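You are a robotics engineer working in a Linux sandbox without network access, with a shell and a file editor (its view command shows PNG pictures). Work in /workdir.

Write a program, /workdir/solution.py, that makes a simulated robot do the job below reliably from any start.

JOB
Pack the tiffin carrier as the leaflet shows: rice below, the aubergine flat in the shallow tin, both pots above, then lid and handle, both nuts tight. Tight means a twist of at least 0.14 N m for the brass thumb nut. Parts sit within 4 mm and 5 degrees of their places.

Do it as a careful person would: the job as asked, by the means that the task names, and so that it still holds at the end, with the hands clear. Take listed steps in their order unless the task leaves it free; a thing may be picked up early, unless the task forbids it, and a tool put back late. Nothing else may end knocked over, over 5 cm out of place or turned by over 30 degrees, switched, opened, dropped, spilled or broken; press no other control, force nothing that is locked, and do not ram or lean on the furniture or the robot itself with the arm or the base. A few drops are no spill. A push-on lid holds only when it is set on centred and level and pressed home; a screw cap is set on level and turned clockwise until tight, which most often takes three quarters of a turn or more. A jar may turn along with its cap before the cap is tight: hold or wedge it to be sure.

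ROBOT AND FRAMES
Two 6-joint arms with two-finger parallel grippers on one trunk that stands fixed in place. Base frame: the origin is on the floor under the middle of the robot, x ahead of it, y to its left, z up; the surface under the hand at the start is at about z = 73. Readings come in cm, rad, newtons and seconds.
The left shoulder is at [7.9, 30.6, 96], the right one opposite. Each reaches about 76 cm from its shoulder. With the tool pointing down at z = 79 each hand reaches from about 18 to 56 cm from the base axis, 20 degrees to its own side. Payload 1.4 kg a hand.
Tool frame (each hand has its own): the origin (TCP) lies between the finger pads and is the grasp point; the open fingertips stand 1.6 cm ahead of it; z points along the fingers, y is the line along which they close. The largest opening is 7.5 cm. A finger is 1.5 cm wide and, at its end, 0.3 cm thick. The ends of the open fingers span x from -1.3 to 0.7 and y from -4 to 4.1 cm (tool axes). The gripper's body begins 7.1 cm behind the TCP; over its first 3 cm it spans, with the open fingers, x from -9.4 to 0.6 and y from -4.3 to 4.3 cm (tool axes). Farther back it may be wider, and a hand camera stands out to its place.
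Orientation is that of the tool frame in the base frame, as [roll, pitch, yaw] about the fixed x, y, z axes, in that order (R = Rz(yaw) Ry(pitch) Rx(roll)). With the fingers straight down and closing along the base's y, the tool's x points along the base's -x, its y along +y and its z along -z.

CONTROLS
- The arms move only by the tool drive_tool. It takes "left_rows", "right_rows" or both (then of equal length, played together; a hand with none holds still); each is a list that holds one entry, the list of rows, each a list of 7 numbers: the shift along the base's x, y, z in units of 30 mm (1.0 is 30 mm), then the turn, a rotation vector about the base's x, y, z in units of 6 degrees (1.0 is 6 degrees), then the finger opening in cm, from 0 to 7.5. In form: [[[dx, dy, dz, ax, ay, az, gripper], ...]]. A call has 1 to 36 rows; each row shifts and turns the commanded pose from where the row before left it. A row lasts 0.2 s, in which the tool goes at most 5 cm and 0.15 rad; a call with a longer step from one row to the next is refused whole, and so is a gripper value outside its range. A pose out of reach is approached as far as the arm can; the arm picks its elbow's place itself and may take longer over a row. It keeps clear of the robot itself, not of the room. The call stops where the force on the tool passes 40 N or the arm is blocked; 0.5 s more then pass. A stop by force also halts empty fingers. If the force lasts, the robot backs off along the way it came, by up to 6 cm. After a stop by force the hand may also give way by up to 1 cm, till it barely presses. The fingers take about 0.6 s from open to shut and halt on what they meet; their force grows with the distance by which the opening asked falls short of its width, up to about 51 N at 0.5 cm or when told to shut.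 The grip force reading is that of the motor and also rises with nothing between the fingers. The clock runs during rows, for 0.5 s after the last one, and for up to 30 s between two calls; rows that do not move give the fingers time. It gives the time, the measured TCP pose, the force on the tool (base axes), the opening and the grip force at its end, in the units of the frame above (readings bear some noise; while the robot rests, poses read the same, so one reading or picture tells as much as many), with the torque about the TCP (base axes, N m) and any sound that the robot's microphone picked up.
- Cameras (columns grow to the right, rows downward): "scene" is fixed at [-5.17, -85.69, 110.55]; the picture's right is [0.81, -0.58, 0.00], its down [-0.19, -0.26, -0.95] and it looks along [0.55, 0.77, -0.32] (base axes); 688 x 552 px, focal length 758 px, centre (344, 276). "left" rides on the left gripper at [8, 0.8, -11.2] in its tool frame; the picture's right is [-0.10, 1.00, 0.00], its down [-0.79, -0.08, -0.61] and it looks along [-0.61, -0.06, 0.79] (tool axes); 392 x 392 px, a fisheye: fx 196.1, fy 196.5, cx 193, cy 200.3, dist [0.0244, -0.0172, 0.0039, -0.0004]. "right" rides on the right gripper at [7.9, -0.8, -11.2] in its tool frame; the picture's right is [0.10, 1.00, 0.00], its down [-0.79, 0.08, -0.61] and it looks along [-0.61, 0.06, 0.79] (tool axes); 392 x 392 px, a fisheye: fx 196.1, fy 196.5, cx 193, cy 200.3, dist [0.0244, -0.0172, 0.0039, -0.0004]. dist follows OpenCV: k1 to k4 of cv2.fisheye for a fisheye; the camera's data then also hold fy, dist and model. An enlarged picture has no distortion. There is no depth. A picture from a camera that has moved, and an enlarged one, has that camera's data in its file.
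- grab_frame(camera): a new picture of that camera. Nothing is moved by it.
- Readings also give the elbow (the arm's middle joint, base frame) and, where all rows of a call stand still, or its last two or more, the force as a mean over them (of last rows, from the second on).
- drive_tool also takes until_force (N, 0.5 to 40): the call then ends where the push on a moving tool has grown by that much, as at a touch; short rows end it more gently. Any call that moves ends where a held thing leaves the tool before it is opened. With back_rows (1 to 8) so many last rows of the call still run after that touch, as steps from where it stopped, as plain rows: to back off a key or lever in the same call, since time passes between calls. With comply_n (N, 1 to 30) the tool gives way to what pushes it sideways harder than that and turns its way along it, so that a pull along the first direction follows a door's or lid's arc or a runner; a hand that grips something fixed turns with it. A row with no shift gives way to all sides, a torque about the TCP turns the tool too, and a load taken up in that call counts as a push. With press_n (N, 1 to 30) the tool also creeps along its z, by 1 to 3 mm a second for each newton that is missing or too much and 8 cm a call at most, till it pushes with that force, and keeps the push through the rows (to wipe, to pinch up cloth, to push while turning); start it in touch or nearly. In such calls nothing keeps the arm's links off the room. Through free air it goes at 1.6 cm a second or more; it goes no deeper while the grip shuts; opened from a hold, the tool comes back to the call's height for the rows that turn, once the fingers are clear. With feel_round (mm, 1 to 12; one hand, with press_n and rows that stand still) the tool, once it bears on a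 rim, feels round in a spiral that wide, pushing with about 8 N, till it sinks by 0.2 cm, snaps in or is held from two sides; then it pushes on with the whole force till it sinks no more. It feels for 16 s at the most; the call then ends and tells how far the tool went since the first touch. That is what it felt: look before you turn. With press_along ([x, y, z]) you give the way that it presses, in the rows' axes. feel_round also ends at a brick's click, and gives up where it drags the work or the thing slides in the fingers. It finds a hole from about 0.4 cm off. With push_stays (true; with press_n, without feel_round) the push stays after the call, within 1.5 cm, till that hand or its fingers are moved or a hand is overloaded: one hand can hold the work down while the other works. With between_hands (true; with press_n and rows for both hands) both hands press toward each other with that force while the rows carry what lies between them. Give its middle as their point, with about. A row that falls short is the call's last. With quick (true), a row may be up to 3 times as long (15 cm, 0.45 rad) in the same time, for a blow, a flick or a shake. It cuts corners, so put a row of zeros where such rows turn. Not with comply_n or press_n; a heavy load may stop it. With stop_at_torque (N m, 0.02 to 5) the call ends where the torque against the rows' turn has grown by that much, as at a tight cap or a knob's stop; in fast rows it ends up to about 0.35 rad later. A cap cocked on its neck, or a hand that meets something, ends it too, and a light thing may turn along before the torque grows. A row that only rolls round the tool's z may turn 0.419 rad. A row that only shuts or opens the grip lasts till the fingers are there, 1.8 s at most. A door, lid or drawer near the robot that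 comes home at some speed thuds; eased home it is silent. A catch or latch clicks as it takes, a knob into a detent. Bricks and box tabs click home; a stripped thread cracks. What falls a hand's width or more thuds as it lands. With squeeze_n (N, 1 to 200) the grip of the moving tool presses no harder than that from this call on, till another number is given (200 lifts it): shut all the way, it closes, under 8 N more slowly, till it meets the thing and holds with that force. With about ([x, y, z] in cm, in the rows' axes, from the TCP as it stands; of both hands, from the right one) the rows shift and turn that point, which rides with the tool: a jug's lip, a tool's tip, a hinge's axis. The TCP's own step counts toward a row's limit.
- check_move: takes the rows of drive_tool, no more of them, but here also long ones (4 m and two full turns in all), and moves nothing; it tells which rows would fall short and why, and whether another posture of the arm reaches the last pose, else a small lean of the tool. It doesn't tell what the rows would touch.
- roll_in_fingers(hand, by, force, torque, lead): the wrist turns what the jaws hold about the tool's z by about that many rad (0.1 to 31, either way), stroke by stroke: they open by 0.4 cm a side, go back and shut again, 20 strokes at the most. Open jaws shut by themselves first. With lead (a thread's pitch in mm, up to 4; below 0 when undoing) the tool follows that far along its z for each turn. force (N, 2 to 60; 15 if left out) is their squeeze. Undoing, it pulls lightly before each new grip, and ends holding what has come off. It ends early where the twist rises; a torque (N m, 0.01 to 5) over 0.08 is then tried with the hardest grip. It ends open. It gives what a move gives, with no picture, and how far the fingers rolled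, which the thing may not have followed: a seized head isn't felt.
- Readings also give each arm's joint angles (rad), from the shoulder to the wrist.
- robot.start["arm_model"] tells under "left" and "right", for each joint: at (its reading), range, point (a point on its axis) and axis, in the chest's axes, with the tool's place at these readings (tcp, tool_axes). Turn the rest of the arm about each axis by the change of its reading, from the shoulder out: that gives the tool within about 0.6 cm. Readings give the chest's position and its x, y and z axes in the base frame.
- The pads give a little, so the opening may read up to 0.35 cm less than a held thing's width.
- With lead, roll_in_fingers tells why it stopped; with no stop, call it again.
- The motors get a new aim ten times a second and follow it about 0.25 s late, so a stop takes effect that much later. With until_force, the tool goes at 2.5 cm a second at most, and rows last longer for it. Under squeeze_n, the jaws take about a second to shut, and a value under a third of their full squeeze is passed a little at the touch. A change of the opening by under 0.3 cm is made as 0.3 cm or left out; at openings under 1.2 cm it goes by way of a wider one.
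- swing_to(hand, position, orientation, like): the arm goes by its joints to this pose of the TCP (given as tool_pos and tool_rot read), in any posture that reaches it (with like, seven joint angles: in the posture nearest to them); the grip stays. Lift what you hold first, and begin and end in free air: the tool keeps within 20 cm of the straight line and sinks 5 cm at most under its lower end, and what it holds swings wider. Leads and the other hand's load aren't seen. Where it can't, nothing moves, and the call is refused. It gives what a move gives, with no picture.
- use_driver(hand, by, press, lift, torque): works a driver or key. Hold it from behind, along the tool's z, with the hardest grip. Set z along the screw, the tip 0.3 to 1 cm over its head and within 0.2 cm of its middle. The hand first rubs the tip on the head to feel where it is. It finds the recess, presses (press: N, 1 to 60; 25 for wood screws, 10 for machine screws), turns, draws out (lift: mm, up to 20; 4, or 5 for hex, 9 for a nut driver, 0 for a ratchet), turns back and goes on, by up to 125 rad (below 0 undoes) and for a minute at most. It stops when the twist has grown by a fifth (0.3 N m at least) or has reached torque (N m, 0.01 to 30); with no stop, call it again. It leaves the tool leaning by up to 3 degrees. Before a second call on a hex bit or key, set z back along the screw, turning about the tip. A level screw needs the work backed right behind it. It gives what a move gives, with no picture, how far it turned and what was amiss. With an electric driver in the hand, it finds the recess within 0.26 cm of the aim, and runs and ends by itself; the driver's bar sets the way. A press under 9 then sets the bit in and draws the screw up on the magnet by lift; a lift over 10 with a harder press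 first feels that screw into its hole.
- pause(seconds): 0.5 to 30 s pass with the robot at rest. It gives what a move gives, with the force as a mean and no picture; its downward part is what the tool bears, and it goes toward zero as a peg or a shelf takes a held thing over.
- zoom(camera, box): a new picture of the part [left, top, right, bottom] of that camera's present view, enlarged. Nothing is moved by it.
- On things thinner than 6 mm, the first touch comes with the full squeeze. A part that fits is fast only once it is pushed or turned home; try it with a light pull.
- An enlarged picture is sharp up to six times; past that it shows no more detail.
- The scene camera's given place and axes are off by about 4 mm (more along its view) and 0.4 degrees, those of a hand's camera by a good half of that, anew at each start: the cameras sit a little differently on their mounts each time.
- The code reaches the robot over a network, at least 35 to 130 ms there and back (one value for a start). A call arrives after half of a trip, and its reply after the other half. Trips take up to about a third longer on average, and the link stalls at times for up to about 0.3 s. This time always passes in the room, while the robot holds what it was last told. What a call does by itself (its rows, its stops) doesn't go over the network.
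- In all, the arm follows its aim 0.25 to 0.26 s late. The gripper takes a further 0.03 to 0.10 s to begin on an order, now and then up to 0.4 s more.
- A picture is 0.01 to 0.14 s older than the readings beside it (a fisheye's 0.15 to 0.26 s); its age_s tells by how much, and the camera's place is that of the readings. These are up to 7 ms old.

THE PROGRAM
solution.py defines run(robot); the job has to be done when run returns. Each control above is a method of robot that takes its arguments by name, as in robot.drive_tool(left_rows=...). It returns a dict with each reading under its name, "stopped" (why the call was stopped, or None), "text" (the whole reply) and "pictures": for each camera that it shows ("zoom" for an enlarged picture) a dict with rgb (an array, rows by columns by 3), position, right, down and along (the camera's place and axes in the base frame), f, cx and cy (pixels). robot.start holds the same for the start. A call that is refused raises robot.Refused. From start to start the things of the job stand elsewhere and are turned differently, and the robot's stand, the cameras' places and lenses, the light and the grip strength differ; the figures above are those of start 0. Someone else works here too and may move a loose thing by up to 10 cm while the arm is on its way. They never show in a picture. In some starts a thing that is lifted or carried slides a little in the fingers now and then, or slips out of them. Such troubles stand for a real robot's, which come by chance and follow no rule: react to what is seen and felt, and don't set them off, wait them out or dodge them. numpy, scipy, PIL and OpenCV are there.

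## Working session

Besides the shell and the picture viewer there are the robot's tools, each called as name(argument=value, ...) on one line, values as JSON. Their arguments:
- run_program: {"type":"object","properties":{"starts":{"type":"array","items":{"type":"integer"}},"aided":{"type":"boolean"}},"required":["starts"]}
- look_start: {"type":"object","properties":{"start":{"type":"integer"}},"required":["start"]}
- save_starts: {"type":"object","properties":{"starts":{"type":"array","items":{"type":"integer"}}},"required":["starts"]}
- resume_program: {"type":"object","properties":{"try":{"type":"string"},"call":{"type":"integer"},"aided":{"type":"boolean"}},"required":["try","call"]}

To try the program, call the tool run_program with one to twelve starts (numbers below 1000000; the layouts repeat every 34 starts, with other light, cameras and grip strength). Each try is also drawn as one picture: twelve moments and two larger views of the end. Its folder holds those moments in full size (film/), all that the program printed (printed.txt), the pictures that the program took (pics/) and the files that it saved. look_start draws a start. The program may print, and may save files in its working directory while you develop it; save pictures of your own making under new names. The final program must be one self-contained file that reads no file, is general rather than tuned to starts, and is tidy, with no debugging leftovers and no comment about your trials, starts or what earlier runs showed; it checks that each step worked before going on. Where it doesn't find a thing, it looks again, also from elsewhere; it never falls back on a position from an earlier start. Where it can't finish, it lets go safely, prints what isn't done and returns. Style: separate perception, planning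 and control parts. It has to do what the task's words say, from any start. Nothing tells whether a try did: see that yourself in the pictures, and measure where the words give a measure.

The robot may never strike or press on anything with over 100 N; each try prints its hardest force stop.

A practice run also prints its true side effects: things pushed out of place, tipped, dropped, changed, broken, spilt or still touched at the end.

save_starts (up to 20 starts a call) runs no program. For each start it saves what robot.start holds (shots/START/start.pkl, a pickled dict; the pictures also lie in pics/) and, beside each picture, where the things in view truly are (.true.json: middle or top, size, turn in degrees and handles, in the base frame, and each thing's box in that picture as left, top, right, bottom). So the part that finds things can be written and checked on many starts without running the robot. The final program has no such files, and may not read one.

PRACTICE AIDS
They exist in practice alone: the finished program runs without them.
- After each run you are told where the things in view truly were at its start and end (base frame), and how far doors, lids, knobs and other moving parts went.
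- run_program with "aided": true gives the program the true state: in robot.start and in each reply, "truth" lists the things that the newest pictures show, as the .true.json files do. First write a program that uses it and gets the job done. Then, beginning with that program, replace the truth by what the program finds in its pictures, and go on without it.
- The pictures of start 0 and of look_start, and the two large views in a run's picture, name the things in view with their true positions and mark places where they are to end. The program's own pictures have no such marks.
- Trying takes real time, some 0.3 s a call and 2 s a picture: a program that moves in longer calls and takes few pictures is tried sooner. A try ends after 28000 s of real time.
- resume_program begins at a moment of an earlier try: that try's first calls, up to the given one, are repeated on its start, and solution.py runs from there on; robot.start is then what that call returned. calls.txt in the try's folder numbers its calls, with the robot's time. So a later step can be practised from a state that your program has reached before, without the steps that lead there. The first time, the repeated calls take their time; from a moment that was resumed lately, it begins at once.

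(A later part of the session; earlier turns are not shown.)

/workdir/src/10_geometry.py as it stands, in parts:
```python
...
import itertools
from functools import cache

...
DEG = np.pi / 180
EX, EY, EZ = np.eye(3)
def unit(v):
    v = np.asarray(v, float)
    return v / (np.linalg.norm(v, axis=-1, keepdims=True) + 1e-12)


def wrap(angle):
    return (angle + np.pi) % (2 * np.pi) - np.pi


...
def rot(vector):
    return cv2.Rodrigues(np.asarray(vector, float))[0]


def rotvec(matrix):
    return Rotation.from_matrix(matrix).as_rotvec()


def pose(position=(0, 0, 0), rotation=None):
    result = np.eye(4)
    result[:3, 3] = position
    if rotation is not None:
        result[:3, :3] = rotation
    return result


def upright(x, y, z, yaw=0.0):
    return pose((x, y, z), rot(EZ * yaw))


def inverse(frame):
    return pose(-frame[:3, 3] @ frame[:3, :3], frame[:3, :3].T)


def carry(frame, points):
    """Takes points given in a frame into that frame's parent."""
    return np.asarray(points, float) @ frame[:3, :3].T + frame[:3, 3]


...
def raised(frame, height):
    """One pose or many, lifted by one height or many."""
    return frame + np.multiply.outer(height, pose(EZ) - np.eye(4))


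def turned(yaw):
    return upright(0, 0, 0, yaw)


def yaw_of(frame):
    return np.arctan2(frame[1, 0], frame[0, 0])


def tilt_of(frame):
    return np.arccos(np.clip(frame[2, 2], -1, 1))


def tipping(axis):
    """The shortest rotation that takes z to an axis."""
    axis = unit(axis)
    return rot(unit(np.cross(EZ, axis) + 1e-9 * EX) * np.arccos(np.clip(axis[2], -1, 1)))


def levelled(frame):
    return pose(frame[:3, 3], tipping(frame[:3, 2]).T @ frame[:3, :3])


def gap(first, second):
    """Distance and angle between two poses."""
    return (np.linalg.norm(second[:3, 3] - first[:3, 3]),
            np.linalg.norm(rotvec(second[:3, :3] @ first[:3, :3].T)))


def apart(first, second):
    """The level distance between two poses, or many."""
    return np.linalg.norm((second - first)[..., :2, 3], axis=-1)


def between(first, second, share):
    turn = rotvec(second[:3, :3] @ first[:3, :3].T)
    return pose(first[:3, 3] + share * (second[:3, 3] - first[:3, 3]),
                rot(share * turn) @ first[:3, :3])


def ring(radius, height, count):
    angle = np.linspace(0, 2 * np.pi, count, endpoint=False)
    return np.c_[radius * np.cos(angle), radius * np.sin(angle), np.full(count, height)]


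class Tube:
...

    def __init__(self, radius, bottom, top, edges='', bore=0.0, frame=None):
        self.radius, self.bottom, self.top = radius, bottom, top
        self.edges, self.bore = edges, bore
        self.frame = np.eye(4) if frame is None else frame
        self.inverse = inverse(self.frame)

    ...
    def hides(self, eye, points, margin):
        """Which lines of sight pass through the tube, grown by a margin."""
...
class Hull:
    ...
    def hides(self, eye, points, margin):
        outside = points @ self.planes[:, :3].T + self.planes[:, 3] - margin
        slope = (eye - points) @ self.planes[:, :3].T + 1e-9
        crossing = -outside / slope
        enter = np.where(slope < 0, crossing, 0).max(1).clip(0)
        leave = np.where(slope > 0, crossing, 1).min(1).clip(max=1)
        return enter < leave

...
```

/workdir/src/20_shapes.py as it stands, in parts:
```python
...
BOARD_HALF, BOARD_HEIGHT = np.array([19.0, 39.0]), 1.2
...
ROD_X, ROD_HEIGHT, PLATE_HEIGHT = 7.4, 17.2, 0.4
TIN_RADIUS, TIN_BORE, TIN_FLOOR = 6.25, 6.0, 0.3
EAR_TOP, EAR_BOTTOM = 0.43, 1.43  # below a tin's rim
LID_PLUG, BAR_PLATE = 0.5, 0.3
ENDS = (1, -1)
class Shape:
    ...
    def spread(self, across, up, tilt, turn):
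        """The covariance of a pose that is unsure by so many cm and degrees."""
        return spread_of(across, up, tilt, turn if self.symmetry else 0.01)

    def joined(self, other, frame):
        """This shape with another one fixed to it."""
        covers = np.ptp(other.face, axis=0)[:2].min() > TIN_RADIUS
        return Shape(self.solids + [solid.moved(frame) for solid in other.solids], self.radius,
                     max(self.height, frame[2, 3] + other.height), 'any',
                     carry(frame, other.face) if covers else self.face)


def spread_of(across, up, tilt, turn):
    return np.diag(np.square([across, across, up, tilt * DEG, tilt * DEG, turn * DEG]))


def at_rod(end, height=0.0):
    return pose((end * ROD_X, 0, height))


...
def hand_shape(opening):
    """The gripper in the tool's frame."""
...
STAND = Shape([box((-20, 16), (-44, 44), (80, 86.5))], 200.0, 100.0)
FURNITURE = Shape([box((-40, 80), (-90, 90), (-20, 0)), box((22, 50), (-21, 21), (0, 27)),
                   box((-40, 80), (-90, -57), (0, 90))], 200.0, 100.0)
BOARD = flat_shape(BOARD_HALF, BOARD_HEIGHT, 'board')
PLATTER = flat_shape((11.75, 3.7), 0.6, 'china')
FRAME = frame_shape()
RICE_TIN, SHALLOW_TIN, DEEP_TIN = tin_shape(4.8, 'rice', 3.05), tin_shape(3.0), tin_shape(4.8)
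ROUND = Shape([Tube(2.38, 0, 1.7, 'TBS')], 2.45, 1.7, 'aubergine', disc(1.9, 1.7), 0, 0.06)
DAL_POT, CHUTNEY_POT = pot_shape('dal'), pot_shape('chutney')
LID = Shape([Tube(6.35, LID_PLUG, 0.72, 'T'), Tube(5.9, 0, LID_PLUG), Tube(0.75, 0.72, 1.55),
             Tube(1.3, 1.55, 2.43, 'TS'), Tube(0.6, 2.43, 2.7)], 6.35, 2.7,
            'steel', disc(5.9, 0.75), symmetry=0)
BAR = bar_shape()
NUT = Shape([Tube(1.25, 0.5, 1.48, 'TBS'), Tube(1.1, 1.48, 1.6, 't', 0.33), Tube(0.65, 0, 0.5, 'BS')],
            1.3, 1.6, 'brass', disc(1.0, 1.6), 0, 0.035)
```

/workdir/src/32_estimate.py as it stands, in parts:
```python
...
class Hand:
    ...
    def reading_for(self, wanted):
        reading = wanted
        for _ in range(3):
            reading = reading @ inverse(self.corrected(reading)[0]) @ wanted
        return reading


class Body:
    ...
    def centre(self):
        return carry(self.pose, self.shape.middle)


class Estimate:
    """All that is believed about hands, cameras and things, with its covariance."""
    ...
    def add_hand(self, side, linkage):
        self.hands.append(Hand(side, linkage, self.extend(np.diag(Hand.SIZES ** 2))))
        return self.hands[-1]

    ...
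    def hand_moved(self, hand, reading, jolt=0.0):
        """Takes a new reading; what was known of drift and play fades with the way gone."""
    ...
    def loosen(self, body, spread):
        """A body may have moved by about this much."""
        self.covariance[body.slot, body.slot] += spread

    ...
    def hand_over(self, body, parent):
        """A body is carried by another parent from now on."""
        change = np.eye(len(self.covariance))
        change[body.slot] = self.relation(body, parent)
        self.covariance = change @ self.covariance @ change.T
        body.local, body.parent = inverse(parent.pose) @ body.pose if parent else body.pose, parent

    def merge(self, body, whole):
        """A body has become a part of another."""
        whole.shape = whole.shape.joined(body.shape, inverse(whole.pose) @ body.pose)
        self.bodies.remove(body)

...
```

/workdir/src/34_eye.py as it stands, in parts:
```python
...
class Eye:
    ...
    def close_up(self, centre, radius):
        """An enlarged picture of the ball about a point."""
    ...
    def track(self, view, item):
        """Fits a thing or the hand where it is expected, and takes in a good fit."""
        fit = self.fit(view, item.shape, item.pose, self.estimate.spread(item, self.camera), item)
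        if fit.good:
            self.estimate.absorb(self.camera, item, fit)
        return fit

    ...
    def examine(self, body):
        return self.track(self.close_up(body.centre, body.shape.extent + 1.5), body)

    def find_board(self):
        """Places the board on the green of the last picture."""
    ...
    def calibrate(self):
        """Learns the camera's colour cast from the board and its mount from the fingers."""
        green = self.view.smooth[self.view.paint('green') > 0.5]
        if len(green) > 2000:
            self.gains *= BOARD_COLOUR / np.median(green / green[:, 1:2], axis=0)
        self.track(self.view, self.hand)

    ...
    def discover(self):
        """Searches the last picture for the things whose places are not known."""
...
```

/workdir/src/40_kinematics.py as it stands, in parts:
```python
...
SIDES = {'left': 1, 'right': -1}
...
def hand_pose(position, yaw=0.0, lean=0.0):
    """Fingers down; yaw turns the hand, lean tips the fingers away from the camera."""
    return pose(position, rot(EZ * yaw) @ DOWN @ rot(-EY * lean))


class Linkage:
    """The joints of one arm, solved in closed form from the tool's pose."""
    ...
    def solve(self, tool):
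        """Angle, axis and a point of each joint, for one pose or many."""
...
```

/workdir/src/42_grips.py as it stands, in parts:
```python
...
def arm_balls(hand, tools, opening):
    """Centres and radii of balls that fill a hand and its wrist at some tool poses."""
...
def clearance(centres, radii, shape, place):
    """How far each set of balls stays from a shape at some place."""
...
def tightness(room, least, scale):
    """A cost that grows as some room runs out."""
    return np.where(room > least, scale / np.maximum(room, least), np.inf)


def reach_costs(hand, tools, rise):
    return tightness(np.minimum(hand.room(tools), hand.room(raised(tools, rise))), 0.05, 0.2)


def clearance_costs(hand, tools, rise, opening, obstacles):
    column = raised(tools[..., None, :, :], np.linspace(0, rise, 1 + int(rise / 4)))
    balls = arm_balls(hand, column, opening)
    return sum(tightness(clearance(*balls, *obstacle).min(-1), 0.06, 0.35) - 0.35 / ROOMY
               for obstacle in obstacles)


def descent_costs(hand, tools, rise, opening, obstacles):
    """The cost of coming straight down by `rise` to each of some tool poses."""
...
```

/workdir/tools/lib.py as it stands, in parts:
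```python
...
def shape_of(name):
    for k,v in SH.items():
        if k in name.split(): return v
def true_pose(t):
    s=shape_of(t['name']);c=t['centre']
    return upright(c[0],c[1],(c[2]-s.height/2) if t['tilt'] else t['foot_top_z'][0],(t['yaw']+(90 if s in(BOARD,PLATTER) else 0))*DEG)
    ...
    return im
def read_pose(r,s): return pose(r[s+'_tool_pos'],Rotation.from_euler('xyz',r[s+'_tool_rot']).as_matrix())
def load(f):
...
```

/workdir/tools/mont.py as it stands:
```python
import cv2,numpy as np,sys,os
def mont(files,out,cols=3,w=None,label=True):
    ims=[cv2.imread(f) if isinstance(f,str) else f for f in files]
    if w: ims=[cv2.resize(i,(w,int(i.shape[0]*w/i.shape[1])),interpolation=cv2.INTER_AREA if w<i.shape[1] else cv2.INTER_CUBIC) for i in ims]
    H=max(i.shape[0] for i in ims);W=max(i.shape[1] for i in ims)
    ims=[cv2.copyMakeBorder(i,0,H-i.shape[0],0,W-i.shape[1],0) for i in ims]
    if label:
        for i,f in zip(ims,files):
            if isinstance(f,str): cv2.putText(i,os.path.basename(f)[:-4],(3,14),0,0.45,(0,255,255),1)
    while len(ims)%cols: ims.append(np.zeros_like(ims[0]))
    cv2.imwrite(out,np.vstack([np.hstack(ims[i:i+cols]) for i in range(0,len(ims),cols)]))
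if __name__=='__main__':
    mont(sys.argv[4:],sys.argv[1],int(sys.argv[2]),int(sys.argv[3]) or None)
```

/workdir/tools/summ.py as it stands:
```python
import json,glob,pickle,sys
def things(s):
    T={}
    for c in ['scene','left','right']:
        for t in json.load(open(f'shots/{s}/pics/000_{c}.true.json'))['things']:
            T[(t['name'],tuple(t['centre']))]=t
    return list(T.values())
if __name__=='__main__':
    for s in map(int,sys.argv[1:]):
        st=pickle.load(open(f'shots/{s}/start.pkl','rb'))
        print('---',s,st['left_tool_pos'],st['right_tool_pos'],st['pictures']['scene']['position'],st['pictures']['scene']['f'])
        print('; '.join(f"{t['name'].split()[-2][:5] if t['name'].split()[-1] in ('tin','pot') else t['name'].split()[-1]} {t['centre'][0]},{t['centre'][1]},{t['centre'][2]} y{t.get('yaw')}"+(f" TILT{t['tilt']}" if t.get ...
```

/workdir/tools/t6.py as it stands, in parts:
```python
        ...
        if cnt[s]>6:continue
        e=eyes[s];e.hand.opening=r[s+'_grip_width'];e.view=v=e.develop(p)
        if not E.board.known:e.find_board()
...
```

View /workdir/pics/m.jpg

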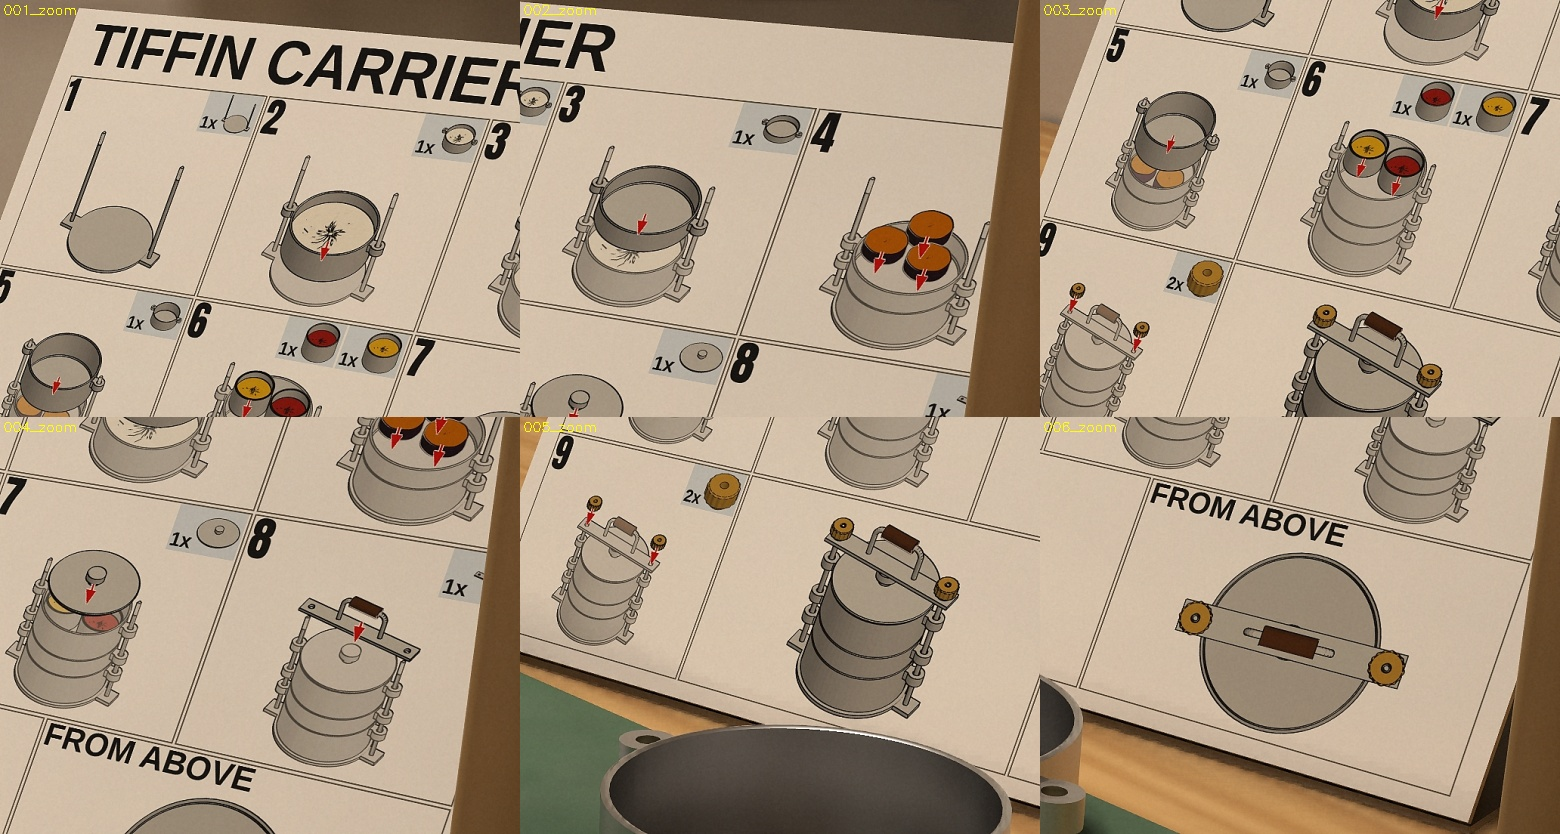

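```bash
cd /workdir; cat >> src/20_shapes.py <<'E'
# The leaflet's steps: each part with its place in the frame.
SHALLOW_Z = PLATE_HEIGHT + RICE_TIN.height
DEEP_Z = SHALLOW_Z + SHALLOW_TIN.height
LID_Z = DEEP_Z + DEEP_TIN.height - LID_PLUG
BAR_Z = LID_Z + LID.height
LEAFLET = [
    ('rice tin', RICE_TIN, pose(EZ * PLATE_HEIGHT)),
    ('shallow tin', SHALLOW_TIN, pose(EZ * SHALLOW_Z)),
    *(('aubergine round', ROUND, pose((y, x, z))) for x, y, z in ring(3.15, SHALLOW_Z + TIN_FLOOR, 3)),
    ('deep tin', DEEP_TIN, pose(EZ * DEEP_Z)),
    ('dal pot', DAL_POT, pose((-2.96, 0, DEEP_Z + TIN_FLOOR))),
    ('chutney pot', CHUTNEY_POT, pose((2.96, 0, DEEP_Z + TIN_FLOOR))),
    ('lid', LID, pose(EZ * LID_Z)),
    ('handle', BAR, pose(EZ * BAR_Z)),
    *(('nut', NUT, at_rod(end, BAR_Z + BAR_PLATE)) for end in ENDS),
]
# For the parts that go over the rods, the height at which their holes begin.
HOLES = {BAR: 0.0, NUT: 0.0, **{tin: tin.height - EAR_BOTTOM for tin in (RICE_TIN, SHALLOW_TIN, DEEP_TIN)}}


E
cat > src/44_plan.py <<'E'
# =============================================================================
# Planning: who takes a thing how, where it goes, and by which way
# =============================================================================

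APPROACH = 4.5  # height from which a hand comes down on a loose thing
OVER_RODS = ROD_HEIGHT + 1.2
DETOUR = 4.0  # cost of setting a thing down on the way
STROKE = 7  # steps of 15 degrees through which a hand turns a nut

Move = namedtuple('Move', 'cost hand grip goal')
NO_MOVE = Move(np.inf, None, None, None)


def cheapest(moves):
    return min(moves, key=lambda move: move.cost, default=NO_MOVE)


def with_stroke(costs):
    """For each grip on a nut, the worst cost on a clockwise stroke from there."""
    return np.max([np.roll(costs, step, -2) for step in range(STROKE + 1)], axis=0) + 1e3 * abs(LEANS)


def heading(hand, tool):
    """A hand's yaw, counted without the jump at half a turn."""
    out = hand.linkage.solve(tool)[0][0]
    return out + wrap(np.arctan2(-tool[0, 1], tool[1, 1]) - out)


def leg(hand, start, end):
    """Poses along a straight line."""
    swing = heading(hand, end) - heading(hand, start)
    unswung = pose(end[:3, 3], rot(-EZ * swing) @ end[:3, :3])
    distance, angle = gap(start, unswung)
    path = []
    for share in np.linspace(0, 1, 2 + int(max(distance / 1.5, (abs(swing) + angle) / 0.12))):
        step = between(start, unswung, share)
        path.append(pose(step[:3, 3], rot(EZ * swing * share) @ step[:3, :3]))
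    return np.array(path)


def drawn_in(hand, tool):
    """A pose, brought toward the shoulder if that puts it in easy reach."""
    inward = unit((hand.linkage.base - tool[:3, 3]) * (1, 1, 0))
    options = np.array([pose(inward * way) @ tool for way in (0, 2, 4, -3, 7, -6, 10, 14, 18)])
    return options[np.minimum(hand.room(options), 0.1).argmax()]


class Planner:
    """Weighs reach and clearance on what the estimate holds; it moves nothing."""

    def __init__(self, estimate, carrier):
        self.estimate, self.carrier = estimate, carrier
        self.rests = {hand: hand_pose((27, 30 * SIDES[hand.side], 100)) for hand in estimate.hands}

    def obstacles(self, hand=None, without=()):
        """What a hand has to keep clear of while the other one rests."""
        found = [(body.shape, body.pose) for body in self.estimate.things
                 if body not in without and body.parent is None]
        found += [(hand_shape(OPEN), rest) for other, rest in self.rests.items() if hand not in (other, None)]
        if self.estimate.board.known:
            found.append((FURNITURE, self.estimate.board.pose))
        return found + [(STAND, np.eye(4))]

    def pick_costs(self, hand, body, place=None):
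        """The cost of each grip on a thing where it is, or would be."""
        place, grips = body.pose if place is None else place, GRIPS[body.shape]
        tools = place @ grips.poses
        cameras = (raised(tools, APPROACH) @ hand.mount)[..., :3, 3]
        blind = STAND.hides(place[:3, 3], cameras.reshape(-1, 3), 1.0).reshape(tools.shape[:2])
        obstacles = self.obstacles(hand, [body]) + [(body.shape, place)]
        return descent_costs(hand, tools, APPROACH, grips.before, obstacles) + grips.costs + 2 * blind

    def packing(self, hand, body, goal, place=None):
        """A hand's best way to take a thing straight to its place in the carrier."""
        grips = GRIPS[body.shape]
        costs = descent_costs(hand, self.carrier.pose @ goal @ grips.poses, OVER_RODS - goal[2, 3],
                              grips.after, self.obstacles(hand, [body]))
        return self.paired(hand, grips, self.pick_costs(hand, body, place),
                           with_stroke(costs) if body.shape is NUT else costs, goal)

    @staticmethod
    def paired(hand, grips, taking, leaving, goal):
        """The grip that suits both ends; the thing may arrive turned by its symmetry."""
        total = taking.min(0) + leaving.min(0)
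        kind = total.argmin()
        first, last = (grips.poses[costs[:, kind].argmin(), kind] for costs in (taking, leaving))
        return Move(total[kind], hand, first, goal @ last @ inverse(first))

    def free_room(self, spots, without):
        """How far each of some spots is from the nearest loose thing."""
        points = spots[..., :3, 3] * (1, 1, 0)
        gaps = [body.shape.distance(carry(inverse(body.pose), points + EZ * body.centre[2]))
                if body.shape in (PLATTER, BAR) else apart(spots, pose(body.centre)) - body.shape.radius
                for body in self.estimate.things if body not in (self.estimate.board, *without)]
        return np.min([*gaps, np.full(spots.shape[:-2], 99.0)], axis=0)

    def spots(self, radius, step):
        """Poses all over the board for a thing of some size."""
        xs, ys = (np.linspace(-half, half, 1 + int(2 * half / step)) for half in BOARD_HALF - radius - 1)
        return self.estimate.board.pose @ np.array([pose((x, y, BOARD_HEIGHT)) for x in xs for y in ys])

    def setting_down(self, hand, body, spots, taking):
        grips, obstacles = GRIPS[body.shape], self.obstacles(hand, [body])
        return [self.paired(hand, grips, taking,
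                            descent_costs(hand, spot @ grips.poses, APPROACH, grips.after, obstacles), spot)
                for spot in spots]

    def parking_spots(self, body, kept_free=None):
        """A few free spots on the board, in easy reach first."""
        spots = self.spots(body.shape.radius + 1, 2.0)
        room = self.free_room(spots, [body]) - body.shape.radius
        tall = [self.carrier.pose] if kept_free is None else [self.carrier.pose, kept_free]
        for place in tall if body is not self.carrier else []:
            room = np.minimum(room, apart(spots, place) - FRAME.radius - body.shape.radius - 2)
        far = np.sort([apart(spots, pose(hand.linkage.base)) for hand in self.estimate.hands], axis=0)
        costs = (tightness(room, 0.8, 4.0) + (far[0] - 38).clip(0) / 3 + (far[1] - 40).clip(0, 15) / 4
                 + (26 + body.shape.radius - spots[:, 0, 3]).clip(0) / 2)
        chosen = []
        for _ in range(6):
            if np.isfinite(costs.min()):
                chosen.append(spots[costs.argmin()])
                costs[apart(spots, chosen[-1]) < 7] = np.inf
        yaws = np.radians([0, 45, 90, 135] if body.shape.symmetry else [0])
        return [spot @ turned(yaw) for spot in chosen for yaw in yaws]

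    def parking(self, body, goal, kept_free=None):
        """The best way to set a thing down where it can be packed from; the cost is that of both moves."""
        spots, moves = self.parking_spots(body, kept_free), []
        for hand in self.estimate.hands:
            taking = self.pick_costs(hand, body)
            if np.isfinite(taking.min()):
                moves += self.setting_down(hand, body, spots, taking)
        best = NO_MOVE
        for move in sorted(moves, key=lambda move: move.cost):
            if move.cost + 1.5 < best.cost:
                onward = min(self.packing(hand, body, goal, move.goal).cost if kept_free is None
                             else self.pick_costs(hand, body, move.goal).min() for hand in self.estimate.hands)
                best = cheapest([best, move._replace(cost=move.cost + onward)])
        return best

    def site(self, parts):
        """Where the frame is best packed, and what lies in the way there."""
        frame, hands = self.carrier, self.estimate.hands
        spots = self.spots(6.6, 2.5)
        spots = spots[(spots[:, 0, 3] > 30) & (spots[:, 0, 3] < 46) & (abs(spots[:, 1, 3]) < 15)]
        sites = np.array([frame.pose, *(spot @ turned(yaw) for spot in spots for yaw in np.arange(6) * np.pi / 6)])
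        costs, stack, in_way = np.r_[0, np.full(len(sites) - 1, DETOUR)], FRAME, {}
        for body, goal in parts:
            grips, rise = GRIPS[body.shape], OVER_RODS - goal[2, 3]
            fitting = clearance_costs(hands[0], frame.pose @ goal @ grips.poses, 0, grips.after, [(stack, frame.pose)])
            best = np.full(len(sites), 50.0)
            for hand in hands:
                leaving = np.array([reach_costs(hand, site @ goal @ grips.poses, rise) for site in sites]) + fitting
                taking = np.minimum(self.pick_costs(hand, body).min(0), grips.costs + DETOUR + 1)
                leaving = with_stroke(leaving) if body.shape is NUT else leaving
                best = np.minimum(best, (leaving.min(1) + taking).min(1))
            room = self.free_room(sites, [other for other in self.estimate.things if other is not body]) - FRAME.radius
            in_way[body] = room < 1.5
            costs += best + np.where(in_way[body], DETOUR, 3 / room.clip(1.5, 8))
            stack = stack.joined(body.shape, goal)
        choice = costs.argmin()
        return (sites[choice], [body for body in in_way if in_way[body][choice]]) if choice else (None, [])

    def route(self, hand, end):
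        """The shortest clear way to a pose: up, across and down."""
        start, load, obstacles = hand.pose, self.estimate.load(hand), self.obstacles(hand)
        skin = carry(load.local, load.shape.skin()) if load else np.zeros((0, 3))

        def gaps(path):
            centres, radii = arm_balls(hand, path, hand.opening)
            centres = np.hstack([centres, skin @ np.swapaxes(path[:, :3, :3], 1, 2) + path[:, None, :3, 3]])
            return np.array([clearance(centres, np.pad(radii, (0, len(skin))), *other) for other in obstacles])

        at_ends = gaps(np.array([start, end])).T[..., None].clip(max=0.5) - 0.2
        least_room = min(0.03, hand.room(start) - 0.02, hand.room(end) - 0.02)

        def risk(path):
            # Near its ends, a way need not be much clearer than they are.
            wanted = np.minimum(*(clear + 0.3 * apart(path, place) + 2 * abs(path - place)[:, :3, :3].max((1, 2))
                                  for clear, place in zip(at_ends, (start, end)))).clip(max=1.6)
            return 60 * (wanted - gaps(path)).max().clip(0) + 2000 * (least_room - hand.room(path)).max().clip(0)

        def length(path):
            return np.linalg.norm(np.diff(path[:, :3, 3], axis=0), axis=1).sum()

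        def climbs(place):
            legs = [leg(hand, place, drawn_in(hand, raised(place, rise)) if rise else place)
                    for rise in (0, 2.5, 5, 8, 12, 16, 21) if place[2, 3] + rise < 104 or not rise]
            return [(length(path) + risk(path), path) for path in legs]

        options = []
        for (up_cost, up), (down_cost, down) in itertools.product(climbs(start), climbs(end)):
            across = leg(hand, up[-1], down[-1])
            side = unit(np.cross(EZ, (down[-1] - up[-1])[:3, 3]))
            for bend in (0, 7, -7):
                bent = across.copy()
                bent[:, :3, 3] += bend * np.outer(np.sin(np.linspace(0, np.pi, len(bent))), side)
                options.append((up_cost + down_cost + length(bent), up, bent, down[::-1]))
        best_cost, best = np.inf, None
        for cost, up, across, down in sorted(options, key=lambda option: option[0]):
            if cost < best_cost and (total := cost + risk(across)) < best_cost:
                best_cost, best = total, np.vstack([up, across, down])
        return best if best_cost < length(best) + 80 else None

    def lookouts(self, hand, target, distance, least_y=4):
        """Poses high over the table from which a hand's camera sees a point, the best first."""
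        tools = np.array([hand_pose((x, y * SIDES[hand.side], 99.5), yaw * DEG, lean * DEG)
                          for x in range(22, 53, 6) for y in range(least_y, 50, 6)
                          for yaw in range(-90, 91, 30) for lean in (-15, 0, 15, 32)])
        cameras = tools @ hand.mount
        seen = (np.linalg.inv(tools) @ np.r_[target, 1])[:, :3]
        sight = seen - hand.mount[:3, 3]
        costs = (tightness(hand.room(tools), 0.12, 0.1) + ((np.linalg.norm(sight, axis=1) - distance) / 8) ** 2
                 + 8 * (1 - unit(sight) @ unit(EZ - 0.25 * EX))
                 + 5 * hand_shape(OPEN).hides(hand.mount[:3, 3], seen, 1.5)
                 + 5 * STAND.hides(target, cameras[:, :3, 3], 1.5))
        order = np.argsort(costs)[:150]
        tools, costs = tools[order], costs[order]
        costs += 10 * clearance_costs(hand, tools, 0, OPEN, self.obstacles(hand))
        found = []
        for _ in range(3):
            if np.isfinite(costs.min()):
                found.append(tools[costs.argmin()])
                costs[apart(tools @ hand.mount, found[-1] @ hand.mount) < 14] = np.inf
        return found

    def watch(self, site):
        """Lets each resting hand look at the tops of the rods from the side."""
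        for hand, rest in self.rests.items():
            self.rests[hand] = [*self.lookouts(hand, site[:3, 3] + EZ * ROD_HEIGHT, 40, 29), rest][0]


E
sed -i 's/^from functools import cache/from collections import namedtuple\nfrom functools import cache/' src/10_geometry.py
cat > src/50_arm.py <<'E'
# =============================================================================
# Control: one arm
# =============================================================================

FAST, CAREFUL, SLOW = 3.2, 2.2, 0.7  # cm a row
TURN_LENGTH = 25.0  # cm of travel that take as long as a turn of one rad
STILL = np.zeros(6)


class Setback(Exception):
    """A step did not work out."""


class Arm:
    """Drives one hand through true poses."""

    def __init__(self, robot, estimate, side):
        self.robot, self.estimate, self.side = robot, estimate, side
        self.hand = estimate.add_hand(side, Linkage(robot.start['arm_model'][side], robot.start['chest position']))
        self.opening = OPEN
        self.note(robot.start)
        self.eye = Eye(robot, estimate, self.hand)

    def note(self, reply):
        self.hand.opening = reply[f'{self.side}_grip_width']
        turn = Rotation.from_euler('xyz', reply[f'{self.side}_tool_rot']).as_matrix()
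        self.estimate.hand_moved(self.hand, pose(reply[f'{self.side}_tool_pos'], turn))
        return reply.get('stopped')

    def play(self, steps, **options):
        """Sends steps, each a shift and a rotation vector; tells why they were stopped, if they were."""
        rows = [np.r_[step[:3] / 3, step[3:] / (6 * DEG), self.opening].round(5).tolist() for step in steps]
        for first in range(0, len(rows), 36):
            reply = self.robot.drive_tool(**{f'{self.side}_rows': [rows[first:first + 36]]}, **options)
            if self.note(reply):
                return reply['stopped']
        return None

    def steps_along(self, path, speed):
        """Steps from the present reading through some true poses, gentle at both ends."""
        path = [self.hand.pose, *path]
        ways = np.cumsum([0] + [1e-6 + max(np.multiply(gap(*pair), (1, TURN_LENGTH))) for pair in zip(path, path[1:])])
        count = int(ways[-1] / speed) + (2 if ways[-1] > speed else 1)
        paces = np.minimum(np.arange(count) + 1, count - np.arange(count)).clip(max=2)
        places = np.interp(np.cumsum(paces) / paces.sum() * ways[-1], ways, np.arange(len(path)) - 1e-9)
        readings = [self.hand.reading] + [
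            self.hand.reading_for(between(*path[int(place):int(place) + 2], place % 1)) for place in places]
        return [np.r_[(new - old)[:3, 3], rotvec(new[:3, :3] @ old[:3, :3].T)]
                for old, new in zip(readings, readings[1:])]

    def follow(self, path, speed, rest=1):
        if stopped := self.play(self.steps_along(path, speed) + [STILL] * rest):
            raise Setback(stopped)

    def miss(self, target, points):
        """How far some points of the tool are from their aim; height counts less."""
        return np.linalg.norm((carry(target, points) - carry(self.hand.pose, points)) * (1, 1, 0.4), axis=1).max()

    def settle(self, target, tolerance, points=2 * np.eye(3), tries=7):
        """Nudges the soft arm until it has got to a pose."""
        for _ in range(tries):
            if self.miss(target, points) < tolerance:
                break
            self.follow([target], SLOW if self.miss(target, points) < 1 else CAREFUL)
        return self.miss(target, points)

    def grip(self, opening, squeeze=200):
        if opening != self.opening:
            self.opening = opening
            self.play([STILL] * 2, squeeze_n=squeeze)


E
cat > src/52_handling.py <<'E'
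# =============================================================================
# Control: finding, picking up and setting down
# =============================================================================

SEARCH_SPOTS = [(0, 27), (0, -27), (0, 0), (-14, 42), (14, 42), (-14, -42), (14, -42),
                (-14, 14), (-14, -14), (14, 14), (14, -14)]  # in the board's frame


class Handler:
    """The two arms at work on the things of the estimate."""

    def __init__(self, robot):
        self.estimate = Estimate()
        arms = [Arm(robot, self.estimate, side) for side in SIDES]
        self.arms = {arm.hand: arm for arm in arms}
        self.carrier = self.estimate.add('frame', FRAME)
        self.planner = Planner(self.estimate, self.carrier)

    def other(self, arm):
        return next(other for other in self.arms.values() if other is not arm)

    def nearest(self, point):
        return min(self.arms.values(), key=lambda arm: np.linalg.norm(arm.hand.linkage.base - point))

    def travel(self, arm, target):
        path = self.planner.route(arm.hand, target)
        if path is None:
            raise Setback('there is no clear way')
        arm.follow(path, CAREFUL if self.estimate.load(arm.hand) else FAST, rest=3)

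    def rest(self, arm):
        distance, angle = gap(arm.hand.pose, self.planner.rests[arm.hand])
        if distance > 3 or angle > 0.15:
            self.travel(arm, self.planner.rests[arm.hand])
            arm.grip(OPEN)
            self.look(arm)

    def reach(self, arm, target):
        """Brings one hand to a pose, with the other one out of the way."""
        self.rest(self.other(arm))
        self.travel(arm, target)

    def look(self, arm):
        """Follows all that a hand sees; what has gone from its place is sought in the same picture."""
        fits = arm.eye.look()
        gone = [body for body, fit in fits.items() if fit.share > 0.8 and not fit.good
                and body.parent is None and body.shape not in (BOARD, PLATTER)]
        for body in gone:
            body.known = False
        if gone:
            arm.eye.discover()
        for body in gone:
            body.known = True
        return fits

    def get_bearings(self):
        """Each hand looks at the whole board, which tells it how its readings err."""
        for arm in self.arms.values():
            start = arm.hand.pose
            arm.follow([raised(start, 100 - start[2, 3]), self.planner.rests[arm.hand]], FAST)
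        for arm in self.arms.values():
            sign = SIDES[arm.side]
            for target in (hand_pose((32, 10 * sign, 100), 0, 0.15), hand_pose((40, 16 * sign, 99), -1.3 * sign, 0.1),
                           self.planner.rests[arm.hand]):
                self.travel(arm, target)
                arm.eye.look()
                arm.eye.calibrate()
                if not self.estimate.board.known:
                    arm.eye.find_board()
        if not self.estimate.board.known:
            raise Setback('the board was not found')

    def search(self, bodies, near=None):
        """Looks round, from one place after another, until some things are found."""
        targets = carry(self.estimate.board.pose, np.pad(SEARCH_SPOTS, ((0, 0), (0, 1)), constant_values=2))
        if near is not None:
            targets = sorted(targets, key=lambda target: np.linalg.norm(target - near))
        for rank, target in itertools.product(range(3), targets):
            if all(body.known for body in bodies):
                return
            arm = self.nearest(target)
            for lookout in self.planner.lookouts(arm.hand, target, 34)[rank:rank + 1]:
                self.reach(arm, lookout)
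                arm.grip(OPEN)
                self.look(arm)
                arm.eye.discover()
        if lost := [body.name for body in bodies if not body.known]:
            raise Setback(f'not found: {", ".join(lost)}')

    def confirm(self, arm, body):
        """Measures a loose thing afresh from close by."""
        self.estimate.loosen(body, body.shape.spread(0.3, 0.03, 0.2, 2))
        overview = self.look(arm).get(body)
        if overview and overview.share < 0.3:
            return
        if not arm.eye.examine(body).good and not (overview and overview.good):
            body.known = False
            raise Setback(f'the {body.name} is not where it was')

    def pick(self, arm, body, grip):
        grips = GRIPS[body.shape]
        expected = body.pose @ grip
        arm.grip(grips.before)
        self.reach(arm, raised(expected, APPROACH))
        for height in (APPROACH, grips.depth + 0.8):
            arm.settle(raised(body.pose @ grip, height), 0.5)
            self.confirm(arm, body)
            distance, angle = gap(expected, body.pose @ grip)
            if distance > 1.5 or angle > 0.2:
                raise Setback(f'the {body.name} has moved')
        arm.settle(raised(body.pose @ grip, grips.depth + 0.4), 0.15)
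        arm.follow([body.pose @ grip], SLOW)
        if arm.settle(body.pose @ grip, 0.08, tries=3) > 0.3:
            raise Setback(f'the fingers did not get round the {body.name}')
        arm.grip(0.0, grips.squeeze)
        if abs(arm.hand.opening - grips.width + 0.1) > 0.45:
            raise Setback(f'the fingers missed the {body.name}')
        self.estimate.hand_over(body, arm.hand)
        self.estimate.loosen(body, body.shape.spread(0.15, 0.1, 3, 3))
        arm.follow([raised(arm.hand.pose, 2.5)], SLOW)

    def observe(self, arm, body):
        """Measures a held thing against what lies below it, with both hands' cameras."""
        self.estimate.loosen(body, body.shape.spread(0.05, 0.05, 0.7, 0.7))
        self.estimate.loosen(self.carrier, spread_of(0.08, 0.005, 0.02, 0.4))
        for slide in (0, 1):
            self.estimate.loosen(body, slide * body.shape.spread(0.5, 0.5, 7, 7))
            overview = arm.eye.look().get(body)
            seen = overview is not None and overview.good
            for eye, margin in ((arm.eye, 2.0), (self.other(arm).eye, 3.0)):
                view = eye.close_up(body.centre, body.shape.extent + margin)
                seen |= eye.track(view, body).good
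                if body is not self.carrier:
                    eye.track(view, self.carrier)
            if seen:
                return
        self.lose(body)

    def lose(self, body):
        self.estimate.hand_over(body, None)
        body.known = False
        raise Setback(f'the {body.name} has left the fingers')

    def release(self, arm, body, rise):
        """Lets go of a thing that stands, lifts the hand clear and looks at the result."""
        self.estimate.hand_over(body, None)
        arm.grip(GRIPS[body.shape].after)
        arm.follow(raised(arm.hand.pose, np.linspace(0, rise, 6)), CAREFUL, rest=3)

    def set_down(self, arm, body, spot):
        """Stands a held thing on the board."""
        self.reach(arm, raised(spot, 2.0) @ inverse(body.local))
        self.observe(arm, body)
        arm.settle(raised(spot, 0.6) @ inverse(body.local), 0.25)
        arm.follow([raised(spot, -0.25) @ inverse(body.local)], SLOW / 2)
        self.release(arm, body, APPROACH)
        self.estimate.put(body, raised(levelled(body.pose), spot[2, 3] - body.pose[2, 3]),
                          body.shape.spread(0.5, 0.02, 0.05, 3))
        self.confirm(arm, body)

    def shift(self, body, move):
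        """Takes a loose thing to another spot on the board."""
        if not np.isfinite(move.cost):
            raise Setback(f'no grip suits the {body.name}')
        self.pick(self.arms[move.hand], body, move.grip)
        self.set_down(self.arms[move.hand], body, move.goal)

    def recover(self):
        """After a setback: sets down what is still held and frees the fingers."""
        for arm in self.arms.values():
            if body := self.estimate.load(arm.hand):
                try:
                    if arm.hand.opening < GRIPS[body.shape].width - 0.6:
                        self.lose(body)
                    self.observe(arm, body)
                    self.set_down(arm, body, self.planner.refuge(arm.hand, body))
                except Setback:
                    if self.estimate.load(arm.hand):
                        raise
            if arm.opening == 0:
                arm.grip(min(arm.hand.opening + 1.0, OPEN))


E
python3 - <<'E'
def sub(f,a,b):
    s=open(f).read();assert s.count(a)==1,(f,a,s.count(a));open(f,'w').write(s.replace(a,b))
sub('/workdir/src/44_plan.py','''    def site(self, parts):''','''    def refuge(self, hand, body):
        """Where a hand can set down what it holds, as it holds it."""
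        turns = np.array([turned(yaw) for yaw in np.arange(12) * np.pi / 6])
        spots = (np.array(self.parking_spots(body))[:, None] @ turns).reshape(-1, 4, 4)
        costs = descent_costs(hand, spots @ inverse(body.local), APPROACH, GRIPS[body.shape].after, self.obstacles(hand))
        return spots[costs.argmin()]

    def site(self, parts):''')
E
cat > src/60_job.py <<'E'
# =============================================================================
# The job
# =============================================================================

ATTEMPTS = 7


class Packer(Handler):
    """Goes through the leaflet's steps and checks each."""

    def __init__(self, robot):
        super().__init__(robot)
        self.loose = [self.estimate.add(name, shape) for name, shape, _ in LEAFLET]

    def persist(self, step, *arguments):
        """Repeats a step until it reports that it is done."""
        reason = 'it took too many moves'
        for _ in range(ATTEMPTS):
            try:
                self.recover()
                if step(*arguments):
                    return
            except Setback as setback:
                reason = setback
                print(f'Trying again: {setback}')
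        raise Setback(reason)

    def in_carrier(self, body):
        return inverse(self.carrier.pose) @ body.pose

    def set_up(self):
        """Brings the frame to where both hands can work above its rods."""
        goals = dict(zip(self.loose, (goal for _, _, goal in LEAFLET)))
        site, in_way = self.planner.site(goals.items())
        self.planner.watch(self.carrier.pose if site is None else site)
        if site is not None:
            for body in in_way:
                self.persist(self.clear_away, body, site)
            self.persist(self.move_frame, site)

    def clear_away(self, body, site):
        self.search([body], body.centre)
        self.shift(body, self.planner.parking(body, None, site))
        return True

    def move_frame(self, site):
        frame, planner = self.carrier, self.planner
        self.search([frame], frame.centre)
        self.shift(frame, cheapest(planner.setting_down(hand, frame, [site], planner.pick_costs(hand, frame))[0]
                                   for hand in self.arms))
        return True

    def pack(self, shape, goal):
        """Puts a thing of some shape into its place, or brings it a move nearer to that."""
        bodies = [body for body in self.loose if body.shape is shape]
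        for body in [self.carrier, *bodies]:
            self.search([body], body.centre)
        moves = {body: cheapest(self.planner.packing(hand, body, goal) for hand in self.arms) for body in bodies}
        body = min(bodies, key=lambda body: moves[body].cost)
        move = moves[body]
        if move.cost > DETOUR + 2:
            parking = self.planner.parking(body, goal)
            if not move.cost < parking.cost + DETOUR:
                self.shift(body, parking)
                return False
        arm = self.arms[move.hand]
        self.pick(arm, body, move.grip)
        self.insert(arm, body, move.goal)
        self.estimate.merge(body, self.carrier)
        self.loose.remove(body)
        return True

    def aim(self, body, goal, height):
        """The tool's pose with a held thing so high above its place."""
        return self.carrier.pose @ raised(goal, height) @ inverse(body.local)

    def line_up(self, arm, body, goal, height, tolerance):
        reach = ROD_X if body.shape.symmetry else body.shape.radius
        arm.settle(self.aim(body, goal, height), tolerance, carry(body.local, ring(reach, HOLES.get(body.shape, 0), 2)))

    def thread(self, arm, body, goal):
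        """Gets a part's holes over the tips of the rods."""
        entry = ROD_HEIGHT - goal[2, 3] - HOLES[body.shape]
        for _ in range(4):
            for height, tolerance in ((1.2, 0.15), (0.5, 0.08)):
                self.line_up(arm, body, goal, entry + height, tolerance)
                self.observe(arm, body)
            self.line_up(arm, body, goal, entry + 0.25, 0.06)
            arm.follow([self.aim(body, goal, entry - 1.2)], SLOW / 2, rest=2)
            self.estimate.loosen(body, body.shape.spread(0.15, 0.15, 3, 1))
            self.observe(arm, body)
            holes = carry(self.in_carrier(body), ring(ROD_X, HOLES[body.shape], 2))
            if holes[:, 2].max() < ROD_HEIGHT - 0.6:
                return
            arm.follow([raised(arm.hand.pose, 2.0)], SLOW)
            self.observe(arm, body)
        raise Setback(f'the {body.name} does not go over the rods')

    def insert(self, arm, body, goal):
        rise = OVER_RODS - goal[2, 3]
        self.reach(arm, self.aim(body, goal, rise))
        self.observe(arm, body)
        self.line_up(arm, body, goal, rise - 0.3, 0.2)
        if body.shape in HOLES:
            self.thread(arm, body, goal)
        else:
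            self.line_up(arm, body, goal, self.carrier.shape.face[0, 2] - goal[2, 3] + 1.0, 0.15)
            self.observe(arm, body)
            self.line_up(arm, body, goal, self.carrier.shape.face[0, 2] - goal[2, 3] + 0.4, 0.07)
        if self.in_carrier(body)[2, 3] > goal[2, 3] + 2:
            arm.follow([self.aim(body, goal, 0.8)], 1.5 * SLOW, rest=2)
            self.observe(arm, body)
            self.line_up(arm, body, goal, 0.4, 0.12)
        arm.follow([self.aim(body, goal, -0.2)], SLOW / 2)
        self.release(arm, body, rise)
        self.estimate.loosen(self.carrier, spread_of(0.2, 0.005, 0.02, 1))
        self.estimate.loosen(body, body.shape.spread(0.2, 0.2, 2, 1))
        self.observe(arm, body)
        placed = self.in_carrier(body)
        if gap(placed, goal)[0] > 0.35 or tilt_of(placed) > 5 * DEG:
            raise Setback(f'the {body.name} does not sit right')


def run(robot):
    packer = Packer(robot)
    steps = list(LEAFLET)
    try:
        packer.get_bearings()
        packer.search([packer.carrier, *packer.loose])
        packer.set_up()
        for _, shape, goal in LEAFLET:
            packer.persist(packer.pack, shape, goal)
            steps.pop(0)
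    except Setback as setback:
        print(f'Gave up ({setback}). Not done: {", ".join(name for name, _, _ in steps)}.')
    for arm in packer.arms.values():
        packer.rest(arm)
E
cat > tools/dry.py <<'E'
# logic/planner dry run with ideal perception and an ideal arm
from lib import *
from summ import things
import signal
V=os.environ.get('V')
class Mock:
    class Refused(Exception):pass
    def __init__(s,n):
        s.start=pickle.load(open(f'/workdir/shots/{n}/start.pkl','rb'));s.r=dict(s.start);s.t=0;s.p=0;s.c=0
    def drive_tool(s,**k):
        s.c+=1;s.t+=.6
        for side in SIDES:
            if side+'_rows' in k:
                T=read_pose(s.r,side);rows=k[side+'_rows'][0];s.t+=.2*len(rows);assert len(rows)<=36
                for r in rows:
                    q=3 if k.get('quick') else 1
                    assert np.linalg.norm(r[:3])*3<5*q and np.linalg.norm(r[3:6])*6*DEG<.15*q and 0<=r[6]<=7.5,r
                    T[:3,3]+=np.array(r[:3])*3;T[:3,:3]=rot(np.radians(r[3:6])*6)@T[:3,:3]
                s.r=dict(s.r);s.r[side+'_tool_pos']=T[:3,3];s.r[side+'_tool_rot']=Rotation.from_matrix(T[:3,:3]).as_euler('xyz');s.r[side+'_grip_width']=max(r[6],s.w);s.r['stopped']=None
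        return s.r
    w=0
class F: good=True;share=1;quality=.8;painted=1;merit=1.3;surprise=0;convincing=True
def look(e): e.robot.p+=1;return {b:F for b in e.estimate.things}
def cu(e,*a): e.robot.p+=1
def fb(e):
    pl=[t for t in TR if 'platter' in t['name']][0]['centre'];e.estimate.put(e.estimate.board,upright(pl[0]+3.5,pl[1]-34.2,73),spread_of(0,0,0,0))
def disc_(e,*a):
    for b in e.estimate.missing:
        t=next((t for t in TR if shape_of(t['name']) is b.shape),None)
        if t is None:
            print('unseen',b.name,end=' ');p=PK.planner.parking_spots(b)[-1]
        else:
            TR.remove(t);p=true_pose(t)
            if t['tilt'] and t['tilt']<60:
                d=carry(inverse(e.estimate.board.pose),t['centre'])[:2]/BOARD_HALF;k=abs(d).argmax();ax=np.eye(3)[k]*np.sign(d[k])*np.sin(t['tilt']*DEG)+EZ*np.cos(t['tilt']*DEG)
                p=pose(t['centre']-ax*b.shape.height/2,tipping(ax))
        e.estimate.put(b,p,spread_of(0,0,0,0))
Eye.look=look;Eye.close_up=cu;Eye.track=lambda *a:F;Eye.calibrate=lambda e:0;Eye.find_board=fb;Eye.discover=disc_
def wrapm(c,n,f):
    o=getattr(c,n)
    def g(*a,**k):
        t=time.process_time();r=o(*a,**k);TM[n]=TM.get(n,0)+time.process_time()-t;f(r,*a);return r
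    setattr(c,n,g)
def init(r,s,rb):
    global PK;PK=s
wrapm(Packer,'__init__',init)
wrapm(Planner,'site',lambda r,s,*a:print('site',None if r[0] is None else (*r[0][:2,3].round().astype(int).tolist(),round(yaw_of(r[0])/DEG)),[b.name for b in r[1]],end=' '))
wrapm(Planner,'route',lambda *a:0);wrapm(Planner,'lookouts',lambda *a:0);wrapm(Planner,'parking',lambda *a:0)
CO={}
wrapm(Planner,'packing',lambda r,*a:CO.__setitem__(r.grip.tobytes()+r.hand.side.encode(),r.cost))
def pk(r,s,arm,b,g):
    print(f"{b.name[:4]}:{arm.side[0]}{round(np.arcsin(-g[2,0])/DEG):d}/{CO.get(g.tobytes()+arm.side.encode(),0):.1f}",end=' ');CO.clear()
_p=Handler.pick
def pick(s,arm,b,g): arm.robot.w=GRIPS[b.shape].width;return _p(s,arm,b,g)
Handler.pick=pick;wrapm(Handler,'pick',pk);wrapm(Handler,'set_down',lambda r,s,a,b,p:print('>',end=' '))
for n in map(int,sys.argv[1:]):
    signal.alarm(400);TM={};TR=things(n);m=Mock(n);print(n,end=' ');run(m)
    print(f'| {m.t:.0f}s {m.c}c {m.p}p',{k:round(v) for k,v in TM.items()} if V else '',flush=True)
E
V=1 timeout 500 python3 tools/dry.py 0 1
```

```text
0 site (32, -11, 0) ['handle'] Trying again: no grip suits the handle
Trying again: no grip suits the handle
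Trying again: no grip suits the handle
Trying again: no grip suits the handle
Trying again: no grip suits the handle
Trying again: no grip suits the handle
Trying again: no grip suits the handle
Gave up (no grip suits the handle). Not done: rice tin, shallow tin, aubergine round, aubergine round, aubergine round, deep tin, dal pot, chutney pot, lid, handle, nut, nut.
| 35s 11c 9p {'__init__': 0, 'route': 0, 'lookouts': 0, 'site': 5, 'parking': 0}
1 site (40, 12, 60) ['shallow tin', 'handle'] Trying again: no grip suits the shallow tin
Trying again: no grip suits the shallow tin
Trying again: no grip suits the shallow tin
Trying again: no grip suits the shallow tin
Trying again: no grip suits the shallow tin
Trying again: no grip suits the shallow tin
Trying again: no grip suits the shallow tin
Gave up (no grip suits the shallow tin). Not done: rice tin, shallow tin, aubergine round, aubergine round, aubergine round, deep tin, dal pot, chutney pot, lid, handle, nut, nut.
| 34s 11c 9p {'__init__': 0, 'route': 0, 'lookouts': 0, 'site': 3, 'parking': 0}
```

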